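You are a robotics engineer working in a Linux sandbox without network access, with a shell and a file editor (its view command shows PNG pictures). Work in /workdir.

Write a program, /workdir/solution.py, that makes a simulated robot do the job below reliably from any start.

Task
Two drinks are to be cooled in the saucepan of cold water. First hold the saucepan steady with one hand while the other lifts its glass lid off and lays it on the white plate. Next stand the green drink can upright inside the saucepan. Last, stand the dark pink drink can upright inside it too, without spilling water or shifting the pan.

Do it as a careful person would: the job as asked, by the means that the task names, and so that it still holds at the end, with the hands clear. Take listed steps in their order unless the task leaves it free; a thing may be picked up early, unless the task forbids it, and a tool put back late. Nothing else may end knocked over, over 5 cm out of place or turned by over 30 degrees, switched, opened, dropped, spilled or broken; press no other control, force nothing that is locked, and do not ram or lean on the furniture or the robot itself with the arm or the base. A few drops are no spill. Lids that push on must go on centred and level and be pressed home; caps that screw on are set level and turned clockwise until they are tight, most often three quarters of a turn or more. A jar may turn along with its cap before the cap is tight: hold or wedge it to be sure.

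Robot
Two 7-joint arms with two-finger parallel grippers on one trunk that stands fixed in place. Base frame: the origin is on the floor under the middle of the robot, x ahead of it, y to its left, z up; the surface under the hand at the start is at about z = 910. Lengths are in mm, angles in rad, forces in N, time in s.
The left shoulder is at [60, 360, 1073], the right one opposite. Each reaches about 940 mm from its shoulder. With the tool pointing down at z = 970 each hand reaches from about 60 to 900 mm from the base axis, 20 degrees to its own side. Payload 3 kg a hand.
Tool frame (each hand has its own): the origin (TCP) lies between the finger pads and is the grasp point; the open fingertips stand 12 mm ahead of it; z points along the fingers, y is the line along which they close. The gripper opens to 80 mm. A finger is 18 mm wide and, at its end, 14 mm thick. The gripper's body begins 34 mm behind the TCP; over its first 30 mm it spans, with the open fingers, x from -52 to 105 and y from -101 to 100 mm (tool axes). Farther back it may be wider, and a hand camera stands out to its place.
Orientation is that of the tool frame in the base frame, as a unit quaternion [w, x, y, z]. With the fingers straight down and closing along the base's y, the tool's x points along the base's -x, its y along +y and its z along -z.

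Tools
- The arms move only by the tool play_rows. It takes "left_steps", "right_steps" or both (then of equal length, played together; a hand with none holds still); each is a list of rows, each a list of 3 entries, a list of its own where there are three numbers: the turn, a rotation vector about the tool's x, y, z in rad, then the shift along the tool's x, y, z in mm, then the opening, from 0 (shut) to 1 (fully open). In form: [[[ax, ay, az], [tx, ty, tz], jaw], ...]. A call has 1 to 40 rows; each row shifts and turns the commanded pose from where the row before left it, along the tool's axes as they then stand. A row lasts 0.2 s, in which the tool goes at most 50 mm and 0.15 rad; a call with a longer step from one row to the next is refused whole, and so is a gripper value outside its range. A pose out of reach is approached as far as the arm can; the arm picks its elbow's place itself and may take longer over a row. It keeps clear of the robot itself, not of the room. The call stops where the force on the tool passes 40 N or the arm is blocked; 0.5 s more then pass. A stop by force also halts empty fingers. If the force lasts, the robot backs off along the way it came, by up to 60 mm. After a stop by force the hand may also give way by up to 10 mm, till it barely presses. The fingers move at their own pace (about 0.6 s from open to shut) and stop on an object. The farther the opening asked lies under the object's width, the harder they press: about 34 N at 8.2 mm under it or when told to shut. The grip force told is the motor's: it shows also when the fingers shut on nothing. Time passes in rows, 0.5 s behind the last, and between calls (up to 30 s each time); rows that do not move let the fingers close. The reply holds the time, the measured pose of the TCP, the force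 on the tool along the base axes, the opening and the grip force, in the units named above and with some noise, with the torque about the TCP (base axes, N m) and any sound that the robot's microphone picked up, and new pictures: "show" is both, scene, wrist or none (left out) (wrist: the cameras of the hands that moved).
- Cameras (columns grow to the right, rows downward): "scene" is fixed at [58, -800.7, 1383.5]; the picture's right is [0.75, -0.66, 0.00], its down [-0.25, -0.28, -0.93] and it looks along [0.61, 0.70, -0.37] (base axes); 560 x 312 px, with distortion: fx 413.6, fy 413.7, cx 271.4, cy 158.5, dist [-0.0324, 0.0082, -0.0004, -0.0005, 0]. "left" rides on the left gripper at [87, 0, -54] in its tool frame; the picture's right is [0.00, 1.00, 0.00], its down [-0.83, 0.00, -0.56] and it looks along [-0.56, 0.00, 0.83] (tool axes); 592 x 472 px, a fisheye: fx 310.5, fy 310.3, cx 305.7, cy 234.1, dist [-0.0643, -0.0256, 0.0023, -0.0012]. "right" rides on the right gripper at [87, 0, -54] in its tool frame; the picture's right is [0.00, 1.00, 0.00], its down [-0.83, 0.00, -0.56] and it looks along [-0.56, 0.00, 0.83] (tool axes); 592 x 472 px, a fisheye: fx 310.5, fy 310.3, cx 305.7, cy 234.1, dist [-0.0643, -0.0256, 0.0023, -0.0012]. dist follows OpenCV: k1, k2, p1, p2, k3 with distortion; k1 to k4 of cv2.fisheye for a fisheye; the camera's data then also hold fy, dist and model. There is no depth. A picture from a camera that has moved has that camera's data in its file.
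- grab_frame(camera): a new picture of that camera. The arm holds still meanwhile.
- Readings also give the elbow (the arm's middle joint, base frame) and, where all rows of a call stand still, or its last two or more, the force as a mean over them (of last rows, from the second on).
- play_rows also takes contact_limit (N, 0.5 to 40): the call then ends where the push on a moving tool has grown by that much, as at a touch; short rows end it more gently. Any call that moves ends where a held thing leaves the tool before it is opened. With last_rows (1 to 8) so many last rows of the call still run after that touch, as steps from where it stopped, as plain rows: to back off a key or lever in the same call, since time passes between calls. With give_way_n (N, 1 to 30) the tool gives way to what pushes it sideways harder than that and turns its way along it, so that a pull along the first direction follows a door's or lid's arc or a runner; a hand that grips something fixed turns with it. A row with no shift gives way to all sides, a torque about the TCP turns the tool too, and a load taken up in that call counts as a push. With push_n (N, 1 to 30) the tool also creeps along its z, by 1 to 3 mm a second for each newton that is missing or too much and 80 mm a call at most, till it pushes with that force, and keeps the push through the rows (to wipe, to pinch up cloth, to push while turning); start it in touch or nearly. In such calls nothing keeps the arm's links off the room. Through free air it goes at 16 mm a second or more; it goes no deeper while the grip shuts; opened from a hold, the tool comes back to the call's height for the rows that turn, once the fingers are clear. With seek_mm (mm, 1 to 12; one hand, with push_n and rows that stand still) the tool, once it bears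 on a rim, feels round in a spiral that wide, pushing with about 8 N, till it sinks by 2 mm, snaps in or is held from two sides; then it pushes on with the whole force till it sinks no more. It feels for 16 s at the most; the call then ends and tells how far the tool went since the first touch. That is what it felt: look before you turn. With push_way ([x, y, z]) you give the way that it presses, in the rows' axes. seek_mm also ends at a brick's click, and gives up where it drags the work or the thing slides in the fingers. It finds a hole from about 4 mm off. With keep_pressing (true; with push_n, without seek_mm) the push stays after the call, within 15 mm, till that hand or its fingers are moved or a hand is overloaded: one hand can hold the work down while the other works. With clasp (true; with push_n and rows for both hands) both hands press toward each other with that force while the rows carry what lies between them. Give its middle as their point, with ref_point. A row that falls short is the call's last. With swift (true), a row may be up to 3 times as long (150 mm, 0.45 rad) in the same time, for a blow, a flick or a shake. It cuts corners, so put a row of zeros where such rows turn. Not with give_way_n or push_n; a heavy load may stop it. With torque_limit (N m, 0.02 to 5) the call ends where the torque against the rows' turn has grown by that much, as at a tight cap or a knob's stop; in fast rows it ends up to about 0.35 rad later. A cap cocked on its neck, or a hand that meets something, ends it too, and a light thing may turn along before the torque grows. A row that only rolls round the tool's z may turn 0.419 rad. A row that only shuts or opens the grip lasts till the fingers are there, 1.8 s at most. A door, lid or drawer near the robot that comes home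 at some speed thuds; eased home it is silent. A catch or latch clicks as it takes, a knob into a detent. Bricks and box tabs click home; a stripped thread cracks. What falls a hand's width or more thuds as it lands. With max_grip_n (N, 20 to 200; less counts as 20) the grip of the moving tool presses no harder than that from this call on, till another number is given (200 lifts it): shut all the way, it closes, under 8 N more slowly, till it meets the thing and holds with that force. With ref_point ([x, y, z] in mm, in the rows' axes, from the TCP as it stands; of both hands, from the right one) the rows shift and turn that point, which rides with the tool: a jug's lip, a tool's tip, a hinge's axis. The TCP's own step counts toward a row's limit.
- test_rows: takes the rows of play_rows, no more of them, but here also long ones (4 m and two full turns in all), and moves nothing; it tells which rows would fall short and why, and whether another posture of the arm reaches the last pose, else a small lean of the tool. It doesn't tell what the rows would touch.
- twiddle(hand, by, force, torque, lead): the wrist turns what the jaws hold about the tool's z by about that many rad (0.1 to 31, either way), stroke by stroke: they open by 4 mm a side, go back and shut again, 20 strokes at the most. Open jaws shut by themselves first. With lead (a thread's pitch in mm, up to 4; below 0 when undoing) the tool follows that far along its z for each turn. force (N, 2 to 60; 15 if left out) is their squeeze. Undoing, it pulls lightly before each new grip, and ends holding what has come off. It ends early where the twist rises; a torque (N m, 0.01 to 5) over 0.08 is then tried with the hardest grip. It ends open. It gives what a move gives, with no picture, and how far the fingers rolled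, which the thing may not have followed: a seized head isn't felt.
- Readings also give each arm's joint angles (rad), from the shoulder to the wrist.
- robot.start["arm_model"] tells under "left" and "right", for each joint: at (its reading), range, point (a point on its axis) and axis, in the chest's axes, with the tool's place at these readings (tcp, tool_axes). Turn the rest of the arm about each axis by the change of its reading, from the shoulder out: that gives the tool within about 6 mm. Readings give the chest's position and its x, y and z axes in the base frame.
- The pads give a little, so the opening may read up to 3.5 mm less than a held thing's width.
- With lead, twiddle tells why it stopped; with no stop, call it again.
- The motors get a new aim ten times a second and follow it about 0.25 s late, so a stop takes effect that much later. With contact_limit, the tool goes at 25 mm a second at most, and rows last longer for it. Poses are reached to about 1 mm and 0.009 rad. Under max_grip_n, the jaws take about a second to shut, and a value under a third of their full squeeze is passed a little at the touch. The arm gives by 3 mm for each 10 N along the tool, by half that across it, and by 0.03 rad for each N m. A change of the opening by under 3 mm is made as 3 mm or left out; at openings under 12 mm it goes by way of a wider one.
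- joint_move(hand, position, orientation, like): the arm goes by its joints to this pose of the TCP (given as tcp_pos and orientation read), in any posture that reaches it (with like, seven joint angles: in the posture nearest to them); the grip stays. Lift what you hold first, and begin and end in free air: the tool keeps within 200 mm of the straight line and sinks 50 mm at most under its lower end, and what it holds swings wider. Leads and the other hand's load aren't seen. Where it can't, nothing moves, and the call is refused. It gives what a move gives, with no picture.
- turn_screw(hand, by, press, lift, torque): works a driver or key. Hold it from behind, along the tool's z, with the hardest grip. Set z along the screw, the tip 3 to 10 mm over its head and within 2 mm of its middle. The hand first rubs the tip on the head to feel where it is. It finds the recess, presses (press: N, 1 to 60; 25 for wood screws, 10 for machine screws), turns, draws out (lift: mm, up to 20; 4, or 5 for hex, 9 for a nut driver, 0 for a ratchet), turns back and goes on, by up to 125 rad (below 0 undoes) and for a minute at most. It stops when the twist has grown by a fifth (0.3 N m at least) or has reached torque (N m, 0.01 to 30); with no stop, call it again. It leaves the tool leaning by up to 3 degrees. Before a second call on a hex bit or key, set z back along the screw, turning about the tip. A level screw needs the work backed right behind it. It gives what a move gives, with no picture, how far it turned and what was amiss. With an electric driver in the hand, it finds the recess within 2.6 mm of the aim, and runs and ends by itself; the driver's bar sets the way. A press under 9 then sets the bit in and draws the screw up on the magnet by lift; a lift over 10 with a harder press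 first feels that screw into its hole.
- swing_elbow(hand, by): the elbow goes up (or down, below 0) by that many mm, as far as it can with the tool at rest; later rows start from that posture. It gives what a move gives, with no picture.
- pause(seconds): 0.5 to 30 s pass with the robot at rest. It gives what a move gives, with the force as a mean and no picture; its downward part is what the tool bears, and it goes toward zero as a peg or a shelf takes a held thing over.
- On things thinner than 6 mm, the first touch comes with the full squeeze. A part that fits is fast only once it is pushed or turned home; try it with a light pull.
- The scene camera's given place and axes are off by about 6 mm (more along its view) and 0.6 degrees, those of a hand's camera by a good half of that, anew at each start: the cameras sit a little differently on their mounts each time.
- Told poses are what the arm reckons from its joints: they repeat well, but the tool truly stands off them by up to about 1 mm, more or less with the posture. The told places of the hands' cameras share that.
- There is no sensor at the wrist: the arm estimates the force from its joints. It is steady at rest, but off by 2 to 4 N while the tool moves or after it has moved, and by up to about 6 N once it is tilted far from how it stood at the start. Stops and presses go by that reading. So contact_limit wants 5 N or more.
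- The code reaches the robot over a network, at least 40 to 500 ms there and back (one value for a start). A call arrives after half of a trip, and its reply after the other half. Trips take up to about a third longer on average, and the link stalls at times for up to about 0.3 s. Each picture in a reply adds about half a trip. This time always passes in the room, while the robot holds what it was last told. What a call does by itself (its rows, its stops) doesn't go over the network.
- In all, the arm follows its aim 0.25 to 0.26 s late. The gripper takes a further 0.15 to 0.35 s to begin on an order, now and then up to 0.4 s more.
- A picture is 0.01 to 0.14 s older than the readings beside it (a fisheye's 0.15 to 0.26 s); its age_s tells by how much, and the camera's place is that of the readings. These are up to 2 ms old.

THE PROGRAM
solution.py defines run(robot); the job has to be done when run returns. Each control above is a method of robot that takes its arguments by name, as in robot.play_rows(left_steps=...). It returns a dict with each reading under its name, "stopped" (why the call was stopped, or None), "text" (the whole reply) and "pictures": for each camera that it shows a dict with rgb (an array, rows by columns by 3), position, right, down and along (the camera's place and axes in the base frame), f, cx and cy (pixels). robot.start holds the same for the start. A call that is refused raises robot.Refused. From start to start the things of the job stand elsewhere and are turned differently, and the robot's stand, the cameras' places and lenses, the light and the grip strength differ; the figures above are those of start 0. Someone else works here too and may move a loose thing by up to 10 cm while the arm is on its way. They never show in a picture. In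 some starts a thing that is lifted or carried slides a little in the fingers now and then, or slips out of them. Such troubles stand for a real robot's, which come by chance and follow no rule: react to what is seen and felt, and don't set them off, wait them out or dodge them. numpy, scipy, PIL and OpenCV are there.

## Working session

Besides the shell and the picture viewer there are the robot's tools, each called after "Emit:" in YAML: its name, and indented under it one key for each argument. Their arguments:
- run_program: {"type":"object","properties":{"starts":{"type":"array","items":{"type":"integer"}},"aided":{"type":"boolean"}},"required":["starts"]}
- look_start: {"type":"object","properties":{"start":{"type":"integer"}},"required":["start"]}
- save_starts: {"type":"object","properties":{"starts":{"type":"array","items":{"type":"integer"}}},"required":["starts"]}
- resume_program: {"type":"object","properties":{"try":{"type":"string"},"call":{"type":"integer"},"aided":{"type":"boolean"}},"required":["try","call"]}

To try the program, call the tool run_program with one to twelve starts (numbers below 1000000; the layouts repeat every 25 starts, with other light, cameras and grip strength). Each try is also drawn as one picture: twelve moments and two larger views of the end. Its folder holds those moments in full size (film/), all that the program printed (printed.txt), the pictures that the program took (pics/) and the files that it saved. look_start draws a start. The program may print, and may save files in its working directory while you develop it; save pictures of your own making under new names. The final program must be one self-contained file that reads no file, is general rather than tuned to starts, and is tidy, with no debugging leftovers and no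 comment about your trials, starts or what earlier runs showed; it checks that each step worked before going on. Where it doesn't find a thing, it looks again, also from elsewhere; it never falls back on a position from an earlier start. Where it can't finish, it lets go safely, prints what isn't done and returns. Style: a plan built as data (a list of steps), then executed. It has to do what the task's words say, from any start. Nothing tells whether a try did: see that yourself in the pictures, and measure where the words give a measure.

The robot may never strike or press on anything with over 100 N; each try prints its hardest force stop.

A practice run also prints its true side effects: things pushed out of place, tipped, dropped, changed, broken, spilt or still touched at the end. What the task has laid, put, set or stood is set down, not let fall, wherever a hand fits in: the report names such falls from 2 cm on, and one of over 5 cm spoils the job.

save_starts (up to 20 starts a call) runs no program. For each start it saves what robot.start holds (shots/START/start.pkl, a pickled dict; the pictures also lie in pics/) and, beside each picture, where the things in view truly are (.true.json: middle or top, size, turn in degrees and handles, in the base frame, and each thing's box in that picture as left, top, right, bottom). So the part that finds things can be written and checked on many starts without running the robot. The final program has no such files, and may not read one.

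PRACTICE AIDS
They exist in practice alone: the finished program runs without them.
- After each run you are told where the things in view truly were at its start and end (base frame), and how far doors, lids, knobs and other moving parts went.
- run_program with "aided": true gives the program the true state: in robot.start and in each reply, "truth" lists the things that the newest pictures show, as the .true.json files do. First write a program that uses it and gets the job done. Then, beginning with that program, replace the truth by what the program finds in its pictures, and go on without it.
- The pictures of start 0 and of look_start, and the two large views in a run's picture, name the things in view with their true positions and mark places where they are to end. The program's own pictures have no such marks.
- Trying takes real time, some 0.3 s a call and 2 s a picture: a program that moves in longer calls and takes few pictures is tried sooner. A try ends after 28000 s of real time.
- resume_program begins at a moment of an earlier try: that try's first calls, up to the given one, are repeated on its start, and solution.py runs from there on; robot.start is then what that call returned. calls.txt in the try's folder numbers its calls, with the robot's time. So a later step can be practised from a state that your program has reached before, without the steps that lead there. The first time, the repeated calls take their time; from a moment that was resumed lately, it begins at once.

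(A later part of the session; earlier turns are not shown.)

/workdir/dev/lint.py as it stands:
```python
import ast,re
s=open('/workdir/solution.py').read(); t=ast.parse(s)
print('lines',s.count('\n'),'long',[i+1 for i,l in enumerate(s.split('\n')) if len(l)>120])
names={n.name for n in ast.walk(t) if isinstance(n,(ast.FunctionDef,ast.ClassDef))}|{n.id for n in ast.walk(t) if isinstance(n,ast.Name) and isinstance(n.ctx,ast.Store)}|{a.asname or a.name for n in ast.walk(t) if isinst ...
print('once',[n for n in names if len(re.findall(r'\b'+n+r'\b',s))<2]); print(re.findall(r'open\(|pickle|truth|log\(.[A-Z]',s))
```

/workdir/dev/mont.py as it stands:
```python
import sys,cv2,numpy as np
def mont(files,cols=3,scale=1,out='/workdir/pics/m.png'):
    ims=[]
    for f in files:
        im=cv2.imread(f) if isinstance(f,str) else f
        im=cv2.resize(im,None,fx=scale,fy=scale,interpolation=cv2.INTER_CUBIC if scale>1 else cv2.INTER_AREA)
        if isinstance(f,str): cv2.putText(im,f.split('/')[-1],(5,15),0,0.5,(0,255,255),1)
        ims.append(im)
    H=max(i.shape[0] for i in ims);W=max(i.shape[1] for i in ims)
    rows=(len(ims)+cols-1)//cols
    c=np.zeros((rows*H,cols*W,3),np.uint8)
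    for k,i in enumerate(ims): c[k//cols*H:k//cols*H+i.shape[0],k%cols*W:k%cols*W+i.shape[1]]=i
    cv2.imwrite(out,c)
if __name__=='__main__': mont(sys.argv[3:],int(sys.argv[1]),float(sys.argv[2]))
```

View /workdir/runs/033_start709008/film.png

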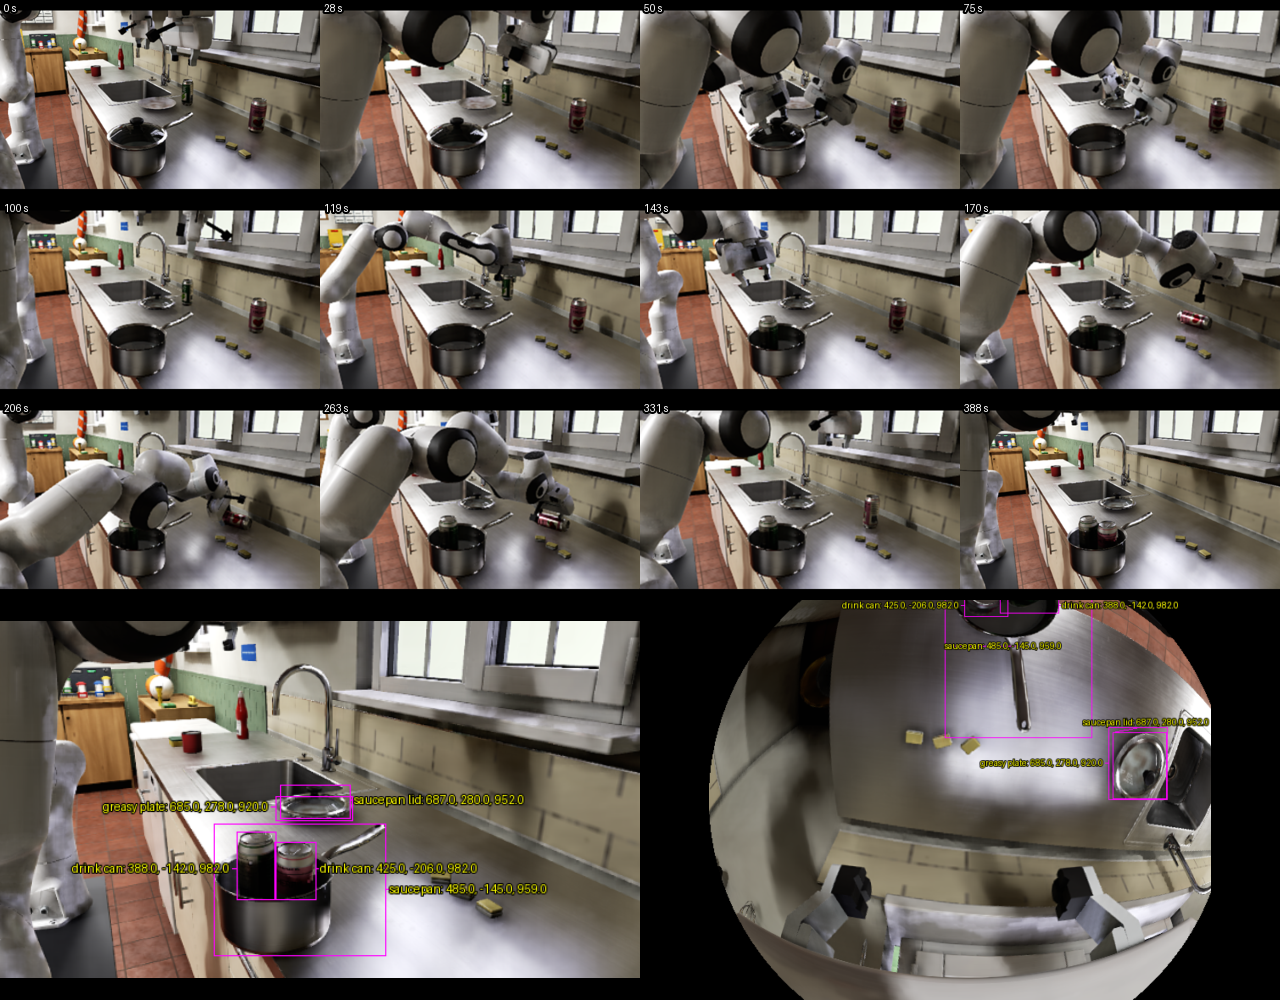

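Emit:
run_program:
  starts: [801002,802004,803009,804010,805012,806016,807017,808018,809019,810020,811021,812023]

```text
start 801002: the program ran to its end; ended at 190 s after 80 calls; force stops 0; side effects: none; picture: runs/034_start801002/film.png
truly, at the start (base frame, mm): saucepan middle [413.0, -209.0, 959.0], turned -89.0 degrees; saucepan lid middle [412.0, -126.0, 1025.0], turned -89.0 degrees; greasy plate middle [557.0, 152.0, 920.0], turned -171.0 degrees; drink can middle [826.0, 98.0, 977.0], turned 108.0 degrees; saucepan top [412.0, -126.0, 915.0], turned -89.0 degrees; drink can middle [718.0, -55.0, 977.0], turned 175.0 degrees; tap spout middle [742.0, 504.0, 1182.0], turned to 0.0 degrees (shut 0.0, open 60.0); dishwasher tablet middle [630.0, -320.0, 917.0], turned 140.0 degrees; dishwasher tablet middle [630.0, -380.0, 917.0], turned 115.0 degrees; dishwasher tablet middle [630.0, -440.0, 917.0], turned 90.0 degrees; tap lever middle [820.0, 445.0, 982.0], turned to -0.0 degrees (shut 0.0, open 40.0)
truly, at the end (base frame, mm): saucepan middle [412.0, -209.0, 959.0], turned -90.0 degrees; saucepan lid middle [558.0, 150.0, 952.0], turned -52.0 degrees; greasy plate middle [557.0, 152.0, 920.0], turned -171.0 degrees; drink can middle [428.0, -90.0, 982.0], turned 46.0 degrees; saucepan top [412.0, -126.0, 915.0], turned -90.0 degrees; drink can middle [394.0, -161.0, 982.0], turned -115.0 degrees; tap spout middle [742.0, 504.0, 1182.0], turned to 0.0 degrees (shut 0.0, open 60.0); tap lever middle [820.0, 445.0, 982.0], turned to -0.0 degrees (shut 0.0, open 40.0)
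truly, parts that move: tap spout turns from 0 (shut) to 60 (open) degrees: 0 at the start, 0 to 0 on the way, 0 at the end; tap lever turns from 0 (shut) to 40 (open) degrees: -0 at the start, -0 to -0 on the way, -0 at the end; top kitchen sink unit drawer slides from 0 (shut) to 475 (open) mm: 0 at the start, 0 to 0 on the way, 0 at the end; second kitchen sink unit drawer slides from 0 (shut) to 475 (open) mm: 0 at the start, 0 to 0 on the way, 0 at the end
Done: the lid lies on the plate and both cans stand in the pan.

start 802004: the program ran to its end; ended at 264 s after 109 calls; force stops 0; side effects: none; picture: runs/034_start802004/film.png
truly, at the start (base frame, mm): saucepan middle [519.0, -342.0, 959.0], turned -90.0 degrees; saucepan lid middle [519.0, -259.0, 1025.0], turned -90.0 degrees; greasy plate middle [499.0, 18.0, 920.0], turned -108.0 degrees; drink can middle [926.0, -21.0, 977.0], turned 176.0 degrees; saucepan top [519.0, -259.0, 915.0], turned -90.0 degrees; drink can middle [784.0, 7.0, 977.0], turned 113.0 degrees; dishwasher tablet middle [730.0, -290.0, 917.0], turned 90.0 degrees
truly, at the end (base frame, mm): saucepan middle [518.0, -342.0, 959.0], turned -90.0 degrees; saucepan lid middle [499.0, 18.0, 952.0], turned -108.0 degrees; greasy plate middle [499.0, 18.0, 920.0], turned -108.0 degrees; drink can middle [535.0, -292.0, 982.0], turned -152.0 degrees; drink can middle [502.0, -226.0, 982.0], turned 51.0 degrees; dishwasher tablet middle [730.0, -290.0, 917.0], turned 90.0 degrees; dishwasher tablet middle [730.0, -230.0, 917.0], turned 115.0 degrees; dishwasher tablet middle [730.0, -170.0, 917.0], turned 140.0 degrees
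truly, parts that move: top kitchen sink unit drawer slides from 0 (shut) to 475 (open) mm: 0 at the start, 0 to 0 on the way, 0 at the end
Trying to stand the green can in the pan: the green can has slid in the fingers.
Done: the lid lies on the plate and both cans stand in the pan.

start 803009: the program ran to its end; ended at 197 s after 82 calls; force stops 0; side effects: none; picture: runs/034_start803009/film.png
truly, at the start (base frame, mm): saucepan middle [604.0, -268.0, 959.0], turned -107.0 degrees; saucepan lid middle [629.0, -189.0, 1025.0], turned -108.0 degrees; greasy plate middle [562.0, 263.0, 920.0], turned 142.0 degrees; drink can middle [902.0, 368.0, 977.0], turned -115.0 degrees; saucepan top [629.0, -189.0, 915.0], turned -107.0 degrees; drink can middle [864.0, 35.0, 977.0], turned 173.0 degrees; dishwasher tablet middle [780.0, -181.0, 917.0], turned 115.0 degrees; dishwasher tablet middle [780.0, -241.0, 917.0], turned 90.0 degrees; dishwasher tablet middle [780.0, -121.0, 917.0], turned 140.0 degrees
truly, at the end (base frame, mm): saucepan middle [604.0, -268.0, 959.0], turned -107.0 degrees; saucepan lid middle [562.0, 263.0, 952.0], turned -56.0 degrees; greasy plate middle [562.0, 263.0, 920.0], turned 142.0 degrees; drink can middle [647.0, -219.0, 982.0], turned 159.0 degrees; drink can middle [611.0, -154.0, 982.0], turned 148.0 degrees; dishwasher tablet middle [780.0, -241.0, 917.0], turned 90.0 degrees; dishwasher tablet middle [780.0, -181.0, 917.0], turned 115.0 degrees; dishwasher tablet middle [780.0, -121.0, 917.0], turned 140.0 degrees
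truly, parts that move: top kitchen sink unit drawer slides from 0 (shut) to 475 (open) mm: 0 at the start, 0 to 0 on the way, 0 at the end; tap spout turns from 0 (shut) to 60 (open) degrees: 0 at the start, 0 to 0 on the way, 0 at the end; tap lever turns from 0 (shut) to 40 (open) degrees: -0 at the start, -0 to -0 on the way, -0 at the end
Done: the lid lies on the plate and both cans stand in the pan.

start 804010: the program ran to its end; ended at 220 s after 83 calls; force stops 0; side effects: none; picture: runs/034_start804010/film.png
truly, at the start (base frame, mm): saucepan middle [356.0, -146.0, 959.0], turned 165.0 degrees; saucepan lid middle [436.0, -167.0, 1025.0], turned 165.0 degrees; greasy plate middle [491.0, 316.0, 920.0], turned 7.0 degrees; drink can middle [659.0, 106.0, 977.0], turned -87.0 degrees; saucepan top [436.0, -167.0, 915.0], turned 165.0 degrees; drink can middle [865.0, 74.0, 977.0], turned 41.0 degrees; dishwasher tablet middle [730.0, -240.0, 917.0], turned 90.0 degrees; dishwasher tablet middle [730.0, -180.0, 917.0], turned 115.0 degrees; dishwasher tablet middle [730.0, -120.0, 917.0], turned 140.0 degrees
truly, at the end (base frame, mm): saucepan middle [355.0, -146.0, 959.0], turned 165.0 degrees; saucepan lid middle [491.0, 316.0, 952.0], turned -107.0 degrees; greasy plate middle [491.0, 316.0, 920.0], turned 7.0 degrees; drink can middle [454.0, -200.0, 982.0], turned -127.0 degrees; drink can middle [417.0, -138.0, 982.0], turned -3.0 degrees; dishwasher tablet middle [730.0, -180.0, 917.0], turned 115.0 degrees; dishwasher tablet middle [730.0, -240.0, 917.0], turned 90.0 degrees; dishwasher tablet middle [730.0, -120.0, 917.0], turned 140.0 degrees; tap spout middle [842.0, 704.0, 1182.0], turned to 0.0 degrees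 (shut 0.0, open 60.0)
truly, parts that move: top kitchen sink unit drawer slides from 0 (shut) to 475 (open) mm: 0 at the start, 0 to 0 on the way, 0 at the end; second kitchen sink unit drawer slides from 0 (shut) to 475 (open) mm: 0 at the start, 0 to 0 on the way, 0 at the end; tap spout turns from 0 (shut) to 60 (open) degrees: 0 at the start, 0 to 0 on the way, 0 at the end
Done: the lid lies on the plate and both cans stand in the pan.

start 805012: the program ran to its end; ended at 241 s after 86 calls; force stops 0; side effects: none; picture: runs/034_start805012/film.png
truly, at the start (base frame, mm): saucepan middle [659.0, 111.0, 959.0], turned -1.0 degrees; saucepan lid middle [576.0, 113.0, 1025.0], turned -1.0 degrees; greasy plate middle [584.0, 344.0, 920.0], turned -103.0 degrees; drink can middle [875.0, 260.0, 977.0], turned -64.0 degrees; saucepan top [576.0, 113.0, 915.0], turned -1.0 degrees; drink can middle [892.0, 62.0, 977.0], turned 98.0 degrees; dishwasher tablet middle [780.0, -121.0, 917.0], turned 140.0 degrees; dishwasher tablet middle [780.0, -181.0, 917.0], turned 115.0 degrees; dishwasher tablet middle [780.0, -241.0, 917.0], turned 90.0 degrees; top kitchen sink unit drawer middle [666.0, -98.0, 786.0], slid to 0.0 (shut 0.0, open 475.0)
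truly, at the end (base frame, mm): saucepan middle [660.0, 111.0, 959.0], turned -2.0 degrees; saucepan lid middle [584.0, 344.0, 952.0], turned -23.0 degrees; greasy plate middle [584.0, 344.0, 920.0], turned -103.0 degrees; drink can middle [609.0, 95.0, 982.0], turned -99.0 degrees; saucepan top [576.0, 114.0, 915.0], turned -2.0 degrees; drink can middle [545.0, 137.0, 982.0], turned 2.0 degrees
truly, parts that move: top kitchen sink unit drawer slides from 0 (shut) to 475 (open) mm: 0 at the start, 0 to 0 on the way, 0 at the end; second kitchen sink unit drawer slides from 0 (shut) to 475 (open) mm: 0 at the start, 0 to 0 on the way, 0 at the end; tap spout turns from 0 (shut) to 60 (open) degrees: 0 at the start, 0 to 0 on the way, 0 at the end; tap lever turns from 0 (shut) to 40 (open) degrees: -0 at the start, -0 to -0 on the way, -0 at the end
Done: the lid lies on the plate and both cans stand in the pan.

start 806016: the program ran to its end; ended at 217 s after 83 calls; force stops 0; side effects: none; picture: runs/034_start806016/film.png
truly, at the start (base frame, mm): saucepan middle [341.0, -106.0, 959.0], turned 141.0 degrees; saucepan lid middle [405.0, -159.0, 1025.0], turned 141.0 degrees; greasy plate middle [327.0, 238.0, 920.0], turned -77.0 degrees; drink can middle [752.0, -90.0, 977.0], turned -95.0 degrees; saucepan top [405.0, -159.0, 915.0], turned 141.0 degrees; drink can middle [617.0, 85.0, 977.0], turned -8.0 degrees; dishwasher tablet middle [580.0, -290.0, 917.0], turned 90.0 degrees; dishwasher tablet middle [580.0, -230.0, 917.0], turned 115.0 degrees; dishwasher tablet middle [580.0, -170.0, 917.0], turned 140.0 degrees
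truly, at the end (base frame, mm): saucepan middle [341.0, -106.0, 959.0], turned 141.0 degrees; saucepan lid middle [328.0, 235.0, 952.0], turned -142.0 degrees; greasy plate middle [327.0, 238.0, 920.0], turned -77.0 degrees; drink can middle [406.0, -195.0, 982.0], turned -114.0 degrees; drink can middle [405.0, -119.0, 982.0], turned -24.0 degrees
truly, parts that move: top kitchen sink unit drawer slides from 0 (shut) to 475 (open) mm: 0 at the start, 0 to 0 on the way, 0 at the end; second kitchen sink unit drawer slides from 0 (shut) to 475 (open) mm: 0 at the start, 0 to 0 on the way, 0 at the end
Done: the lid lies on the plate and both cans stand in the pan.

start 807017: the program ran to its end; ended at 196 s after 79 calls; force stops 0; side effects: none; picture: runs/034_start807017/film.png
truly, at the start (base frame, mm): saucepan middle [522.0, -347.0, 959.0], turned -119.0 degrees; saucepan lid middle [562.0, -274.0, 1025.0], turned -119.0 degrees; greasy plate middle [688.0, 203.0, 920.0], turned 131.0 degrees; drink can middle [923.0, 152.0, 977.0], turned 109.0 degrees; saucepan top [562.0, -274.0, 915.0], turned -119.0 degrees; drink can middle [794.0, 18.0, 977.0], turned 92.0 degrees; dishwasher tablet middle [780.0, -281.0, 917.0], turned 115.0 degrees; dishwasher tablet middle [780.0, -221.0, 917.0], turned 140.0 degrees; dishwasher tablet middle [780.0, -341.0, 917.0], turned 90.0 degrees; top kitchen sink unit drawer middle [666.0, -198.0, 786.0], slid to 0.0 (shut 0.0, open 475.0)
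truly, at the end (base frame, mm): saucepan middle [521.0, -347.0, 959.0], turned -119.0 degrees; saucepan lid middle [688.0, 203.0, 952.0], turned -92.0 degrees; greasy plate middle [688.0, 203.0, 920.0], turned 131.0 degrees; drink can middle [582.0, -307.0, 982.0], turned 44.0 degrees; drink can middle [544.0, -243.0, 982.0], turned 74.0 degrees; dishwasher tablet middle [780.0, -341.0, 917.0], turned 90.0 degrees; dishwasher tablet middle [780.0, -281.0, 917.0], turned 115.0 degrees
truly, parts that move: top kitchen sink unit drawer slides from 0 (shut) to 475 (open) mm: 0 at the start, 0 to 0 on the way, 0 at the end; second kitchen sink unit drawer slides from 0 (shut) to 475 (open) mm: 0 at the start, 0 to 0 on the way, 0 at the end; tap lever turns from 0 (shut) to 40 (open) degrees: -0 at the start, -0 to -0 on the way, -0 at the end; tap spout turns from 0 (shut) to 60 (open) degrees: 0 at the start, 0 to 0 on the way, 0 at the end
Done: the lid lies on the plate and both cans stand in the pan.

start 808018: the program ran to its end; ended at 246 s after 85 calls; force stops 0; side effects: none; picture: runs/034_start808018/film.png
truly, at the start (base frame, mm): saucepan middle [394.0, -192.0, 959.0], turned 164.0 degrees; saucepan lid middle [474.0, -215.0, 1025.0], turned 164.0 degrees; greasy plate middle [570.0, 169.0, 920.0], turned -143.0 degrees; drink can middle [770.0, 208.0, 977.0], turned -87.0 degrees; saucepan top [474.0, -215.0, 915.0], turned 164.0 degrees; drink can middle [884.0, -73.0, 977.0], turned -140.0 degrees; dishwasher tablet middle [780.0, -290.0, 917.0], turned 90.0 degrees; dishwasher tablet middle [780.0, -230.0, 917.0], turned 115.0 degrees
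truly, at the end (base frame, mm): saucepan middle [395.0, -189.0, 959.0], turned 163.0 degrees; saucepan lid middle [570.0, 173.0, 952.0], turned 162.0 degrees; greasy plate middle [569.0, 170.0, 920.0], turned -143.0 degrees; drink can middle [492.0, -244.0, 982.0], turned -115.0 degrees; saucepan top [474.0, -214.0, 915.0], turned 163.0 degrees; drink can middle [454.0, -178.0, 982.0], turned -167.0 degrees; dishwasher tablet middle [780.0, -170.0, 917.0], turned 140.0 degrees; dishwasher tablet middle [780.0, -230.0, 917.0], turned 115.0 degrees; dishwasher tablet middle [780.0, -290.0, 917.0], turned 90.0 degrees
truly, parts that move: top kitchen sink unit drawer slides from 0 (shut) to 475 (open) mm: 0 at the start, 0 to 0 on the way, 0 at the end; second kitchen sink unit drawer slides from 0 (shut) to 475 (open) mm: 0 at the start, 0 to 0 on the way, 0 at the end; tap lever turns from 0 (shut) to 40 (open) degrees: -0 at the start, -0 to -0 on the way, -0 at the end
Done: the lid lies on the plate and both cans stand in the pan.

start 809019: the program ran to its end; ended at 217 s after 80 calls; force stops 0; side effects: none; picture: runs/034_start809019/film.png
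truly, at the start (base frame, mm): saucepan middle [386.0, -132.0, 959.0], turned 148.0 degrees; saucepan lid middle [457.0, -176.0, 1025.0], turned 148.0 degrees; greasy plate middle [466.0, 260.0, 920.0], turned 102.0 degrees; drink can middle [778.0, 231.0, 977.0], turned -102.0 degrees; saucepan top [457.0, -176.0, 915.0], turned 148.0 degrees; drink can middle [779.0, -1.0, 977.0], turned -74.0 degrees; dishwasher tablet middle [630.0, -240.0, 917.0], turned 90.0 degrees; dishwasher tablet middle [630.0, -180.0, 917.0], turned 115.0 degrees; dishwasher tablet middle [630.0, -120.0, 917.0], turned 140.0 degrees; tap spout middle [742.0, 704.0, 1182.0], turned to 0.0 degrees (shut 0.0, open 60.0)
truly, at the end (base frame, mm): saucepan middle [385.0, -132.0, 959.0], turned 149.0 degrees; saucepan lid middle [466.0, 261.0, 952.0], turned 149.0 degrees; greasy plate middle [466.0, 260.0, 920.0], turned 102.0 degrees; drink can middle [438.0, -145.0, 982.0], turned 176.0 degrees; drink can middle [474.0, -210.0, 982.0], turned 46.0 degrees
truly, parts that move: tap spout turns from 0 (shut) to 60 (open) degrees: 0 at the start, 0 to 0 on the way, 0 at the end; top kitchen sink unit drawer slides from 0 (shut) to 475 (open) mm: 0 at the start, 0 to 0 on the way, 0 at the end; second kitchen sink unit drawer slides from 0 (shut) to 475 (open) mm: 0 at the start, 0 to 0 on the way, 0 at the end; tap lever turns from 0 (shut) to 40 (open) degrees: -0 at the start, -0 to -0 on the way, -0 at the end
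Done: the lid lies on the plate and both cans stand in the pan.

start 810020: the program ran to its end; ended at 226 s after 81 calls; force stops 0; side effects: none; picture: runs/034_start810020/film.png
truly, at the start (base frame, mm): saucepan middle [711.0, 188.0, 959.0], turned -19.0 degrees; saucepan lid middle [633.0, 216.0, 1025.0], turned -19.0 degrees; greasy plate middle [348.0, 666.0, 920.0], turned 104.0 degrees; drink can middle [637.0, 511.0, 977.0], turned -48.0 degrees; saucepan top [633.0, 216.0, 915.0], turned -19.0 degrees; drink can middle [878.0, 499.0, 977.0], turned -163.0 degrees; dishwasher tablet middle [708.0, 466.0, 917.0], turned -175.0 degrees
truly, at the end (base frame, mm): saucepan middle [712.0, 188.0, 959.0], turned -19.0 degrees; saucepan lid middle [347.0, 666.0, 952.0], turned 99.0 degrees; greasy plate middle [348.0, 666.0, 920.0], turned 104.0 degrees; drink can middle [664.0, 198.0, 982.0], turned -64.0 degrees; saucepan top [634.0, 216.0, 915.0], turned -19.0 degrees; drink can middle [601.0, 234.0, 982.0], turned 133.0 degrees; tap spout middle [204.0, 1129.0, 1182.0], turned to 0.0 degrees (shut 0.0, open 60.0)
truly, parts that move: top kitchen sink unit drawer slides from 0 (shut) to 475 (open) mm: 0 at the start, 0 to 0 on the way, 0 at the end; second kitchen sink unit drawer slides from 0 (shut) to 475 (open) mm: 0 at the start, 0 to 0 on the way, 0 at the end; tap spout turns from 0 (shut) to 60 (open) degrees: 0 at the start, 0 to 0 on the way, 0 at the end
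Done: the lid lies on the plate and both cans stand in the pan.

start 811021: the program ran to its end; ended at 215 s after 79 calls; force stops 0; side effects: none; picture: runs/034_start811021/film.png
truly, at the start (base frame, mm): saucepan middle [446.0, -235.0, 959.0], turned -103.0 degrees; saucepan lid middle [464.0, -154.0, 1025.0], turned -103.0 degrees; greasy plate middle [547.0, 273.0, 920.0], turned -168.0 degrees; drink can middle [641.0, 75.0, 977.0], turned -3.0 degrees; saucepan top [464.0, -154.0, 915.0], turned -103.0 degrees; drink can middle [884.0, 23.0, 977.0], turned -96.0 degrees; dishwasher tablet middle [730.0, -241.0, 917.0], turned 90.0 degrees; dishwasher tablet middle [730.0, -181.0, 917.0], turned 115.0 degrees; dishwasher tablet middle [730.0, -121.0, 917.0], turned 140.0 degrees
truly, at the end (base frame, mm): saucepan middle [445.0, -235.0, 959.0], turned -103.0 degrees; saucepan lid middle [547.0, 274.0, 952.0], turned -5.0 degrees; greasy plate middle [547.0, 273.0, 920.0], turned -168.0 degrees; drink can middle [481.0, -185.0, 982.0], turned -39.0 degrees; drink can middle [446.0, -120.0, 982.0], turned -145.0 degrees
truly, parts that move: top kitchen sink unit drawer slides from 0 (shut) to 475 (open) mm: 0 at the start, 0 to 0 on the way, 0 at the end; second kitchen sink unit drawer slides from 0 (shut) to 475 (open) mm: 0 at the start, 0 to 0 on the way, 0 at the end
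Done: the lid lies on the plate and both cans stand in the pan.

start 812023: the program ran to its end; ended at 206 s after 85 calls; force stops 0; side effects: none; picture: runs/034_start812023/film.png
truly, at the start (base frame, mm): saucepan middle [481.0, -213.0, 959.0], turned -8.0 degrees; saucepan lid middle [398.0, -201.0, 1025.0], turned -8.0 degrees; greasy plate middle [480.0, 247.0, 920.0], turned 103.0 degrees; drink can middle [876.0, 282.0, 977.0], turned -66.0 degrees; saucepan top [398.0, -201.0, 915.0], turned -8.0 degrees; drink can middle [860.0, -228.0, 977.0], turned 0.0 degrees; dishwasher tablet middle [730.0, -230.0, 917.0], turned 115.0 degrees; dishwasher tablet middle [730.0, -290.0, 917.0], turned 90.0 degrees; dishwasher tablet middle [730.0, -170.0, 917.0], turned 140.0 degrees
truly, at the end (base frame, mm): saucepan middle [481.0, -214.0, 959.0], turned -8.0 degrees; saucepan lid middle [479.0, 246.0, 952.0], turned -48.0 degrees; greasy plate middle [480.0, 247.0, 920.0], turned 104.0 degrees; drink can middle [380.0, -170.0, 982.0], turned -124.0 degrees; drink can middle [418.0, -236.0, 982.0], turned 108.0 degrees
truly, parts that move: top kitchen sink unit drawer slides from 0 (shut) to 475 (open) mm: 0 at the start, 0 to 0 on the way, 0 at the end; second kitchen sink unit drawer slides from 0 (shut) to 475 (open) mm: 0 at the start, 0 to 0 on the way, 0 at the end; tap spout turns from 0 (shut) to 60 (open) degrees: 0 at the start, 0 to 0 on the way, 0 at the end; tap lever turns from 0 (shut) to 40 (open) degrees: -0 at the start, -0 to -0 on the way, -0 at the end
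Done: the lid lies on the plate and both cans stand in the pan.
```

Emit:
run_program:
  starts: [813022]

```text
start 813022: the program ran to its end; ended at 228 s after 87 calls; force stops 0; side effects: none; picture: runs/035_start813022/film.png
truly, at the start (base frame, mm): saucepan middle [523.0, -198.0, 959.0], turned -121.0 degrees; saucepan lid middle [565.0, -127.0, 1025.0], turned -121.0 degrees; greasy plate middle [578.0, 182.0, 920.0], turned -80.0 degrees; drink can middle [888.0, -127.0, 977.0], turned -102.0 degrees; saucepan top [565.0, -127.0, 915.0], turned -121.0 degrees; drink can middle [931.0, -247.0, 977.0], turned 111.0 degrees; dishwasher tablet middle [780.0, -290.0, 917.0], turned 90.0 degrees; dishwasher tablet middle [780.0, -230.0, 917.0], turned 115.0 degrees
truly, at the end (base frame, mm): saucepan middle [523.0, -198.0, 959.0], turned -121.0 degrees; saucepan lid middle [579.0, 181.0, 952.0], turned -77.0 degrees; greasy plate middle [578.0, 182.0, 920.0], turned -80.0 degrees; drink can middle [597.0, -145.0, 982.0], turned 48.0 degrees; saucepan top [565.0, -127.0, 915.0], turned -121.0 degrees; drink can middle [533.0, -108.0, 982.0], turned 142.0 degrees
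truly, parts that move: top kitchen sink unit drawer slides from 0 (shut) to 475 (open) mm: 0 at the start, 0 to 0 on the way, 0 at the end; second kitchen sink unit drawer slides from 0 (shut) to 475 (open) mm: 0 at the start, 0 to 0 on the way, 0 at the end
Done: the lid lies on the plate and both cans stand in the pan.
```

```bash
cd /workdir && ls runs/034_start812023/film | tr '\n' ' '; python3 - <<'E'
import glob,sys,cv2
sys.path.insert(0,'/workdir/dev')
from mont import mont
ims=[]
for d in sorted(glob.glob('/workdir/runs/03[45]_*'))[-10:]:
    f=sorted(x for x in glob.glob(d+'/film/*.png') if x.split('/')[-1][0].isdigit())
    for k in (2,3,7,11):
        im=cv2.imread(f[k]); im=cv2.resize(im,(340,190),interpolation=cv2.INTER_AREA); cv2.putText(im,d[-6:],(4,184),0,0.45,(0,255,255),1); ims.append(im)
mont(ims,4,1)
E
python3 dev/lint.py; cmp solution.py runs/034_start812023/solution.py && echo same; grep -n "#" solution.py | grep -v -- '# ---' | cut -c1-150 | head -50
```

```text
00_0s.png 01_21s.png 02_42s.png 03_55s.png 04_68s.png 05_84s.png 06_111s.png 07_128s.png 08_144s.png 09_161s.png 10_189s.png 11_206s.png lines 1715 long []
once []
[]
same
25:TABLETS = tuple(f"tablet no. {number}" for number in range(1, 10))  # for the dishwasher; they are to stay put
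28:# The counter; depths count from its front edge.
32:FREE_Z = 1065.0  # nothing that stands on the counter reaches this high
33:# The cameras look ahead and down, so the arms keep to an aisle at right angles to the counter.
34:# Its half-width is less from the height on at which furniture may hang.
37:# The things; heights count from a thing's foot.
45:SLOT_OFFSET = 37.0  # from the pan's axis to the axis of a can in it
48:FINGER_WIDTH, FINGER_TIP = 18.0, 12.0  # the fingers end so far ahead of the TCP
130:    # Modified Denavit-Hartenberg rows: length, offset, twist in quarter turns.
135:    # Balls that enclose the right arm: link (7 is the tool), x, y, z, radius. The last four are fingers.
156:        self.mirror = np.sign(model["axis"][0][2])  # the left arm is the mirror image of the right one
248:# The bulk of a carried thing: radius, height, and how far it may slide down in the fingers.
255:    foot: np.ndarray  # the middle of its underside
256:    yaw: float = 0.0  # where the pan's handle, a fallen can's top or a tablet's end points
257:    fallen: bool = False  # a can that lies on its side
258:    lost: bool = False  # it may have come to lie anyhow since it was last seen
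259:    blur: float = np.inf  # of the best look at it in this place
312:        self.homes = {}  # the tablets as they lay at first; they join the things once they are checked on
313:        self.tablets = []  # those in sight of late, not told apart
314:        self.inward = None  # level unit vector from the front edge toward the wall
315:        self.edge = None  # the front edge's distance from the base's origin
418:LID_GRIP, TABLET_GRIP = 46.0, 15.5  # the TCP's height over the foot of the held thing
419:SPINE = np.array([-40, 0, 40])[:, None, None]  # points along a can's axis, from its middle
428:    poses: dict  # name of a waypoint: (position, axes)
429:    entry: np.ndarray  # the posture at the "hover" waypoint
430:    track: np.ndarray  # postures along the whole motion, the one at the grasp first
431:    origin: Thing  # where it expects the thing
432:    choice: int = 0  # which of the thing's places it goes to
433:    place: np.ndarray = None  # where the thing's foot ends
434:    rolls: bool = False  # the thing is rolled under the open fingers, not gripped
532:    if name in TABLETS:  # taken by two opposite faces; it may be gripped and laid a little askew
596:    middle = can.foot + ((can_axes(yaw) - can_axes(yaw + skew)) @ grip)[..., 0]  # once the fingers have squared it
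611:    outward = np.cos(can.yaw + skew + spin - bearing(can.foot - arm.shoulder))  # crosswise, it is easiest to tip
626:    first, last = rng.uniform(0, 0.55, (count, 1)), -0.6  # the angles beyond the can's crest at which that edge bears
798:    FIELD = 1.05  # the lens sees this far off its axis
806:        self.free = np.zeros(self.field.shape[:2], np.float32)  # 1 where the robot hides nothing
862:# Edges of a fully open finger, in tool axes.
883:# A shape judges states, rows of (x, y, z, yaw), in a view. For each it returns the evidence
884:# that it stands there, and the share of it that the view would show. "free" marks
885:# the parts of a state that a fit may change.
887:STATE_SCALE = np.array([1, 1, 1, 180])  # mm for each unit of a state
888:DOUBT = 0.3  # the share of a shape that every score counts as not matched
894:    sure: float  # the score from which it counts as found
895:    rings: tuple  # circles that show all round
896:    arcs: tuple = ()  # circles that show on the side that faces the camera
897:    wall: tuple = ()  # points of the contour of its wall
898:    skin: tuple = ()  # circles on which its tint shows
900:    dots: int = 20  # points to a ring
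926:            if self.wall:  # a can has its own tint, not the other's, and none of it beyond its wall
935:    LABEL_ENDS = ((29, 16), (29, 22), (29, 112), (28, 118))  # just outside and inside the label
```

View /workdir/pics/m.png

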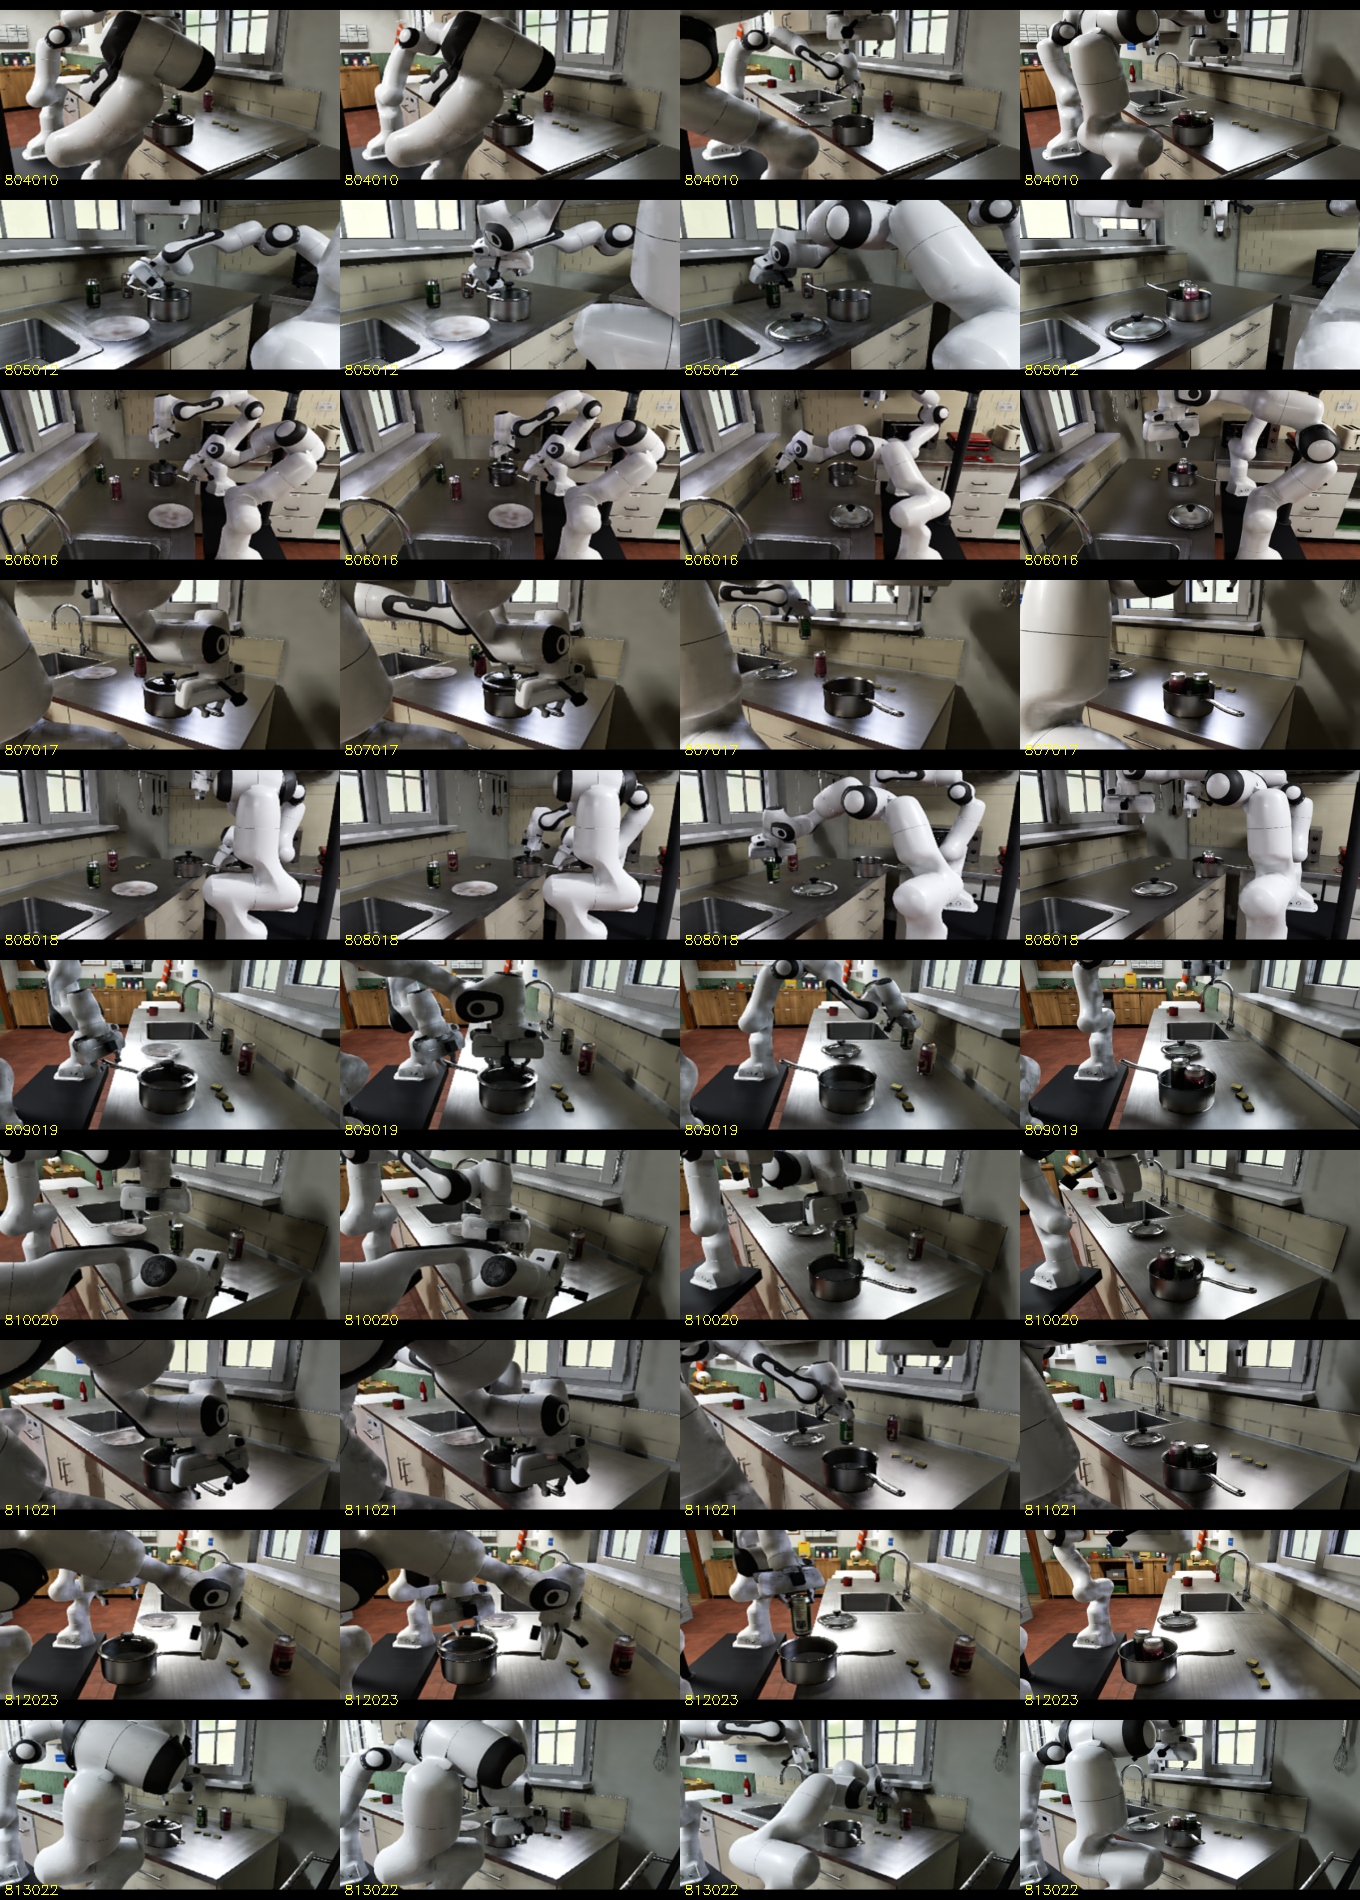

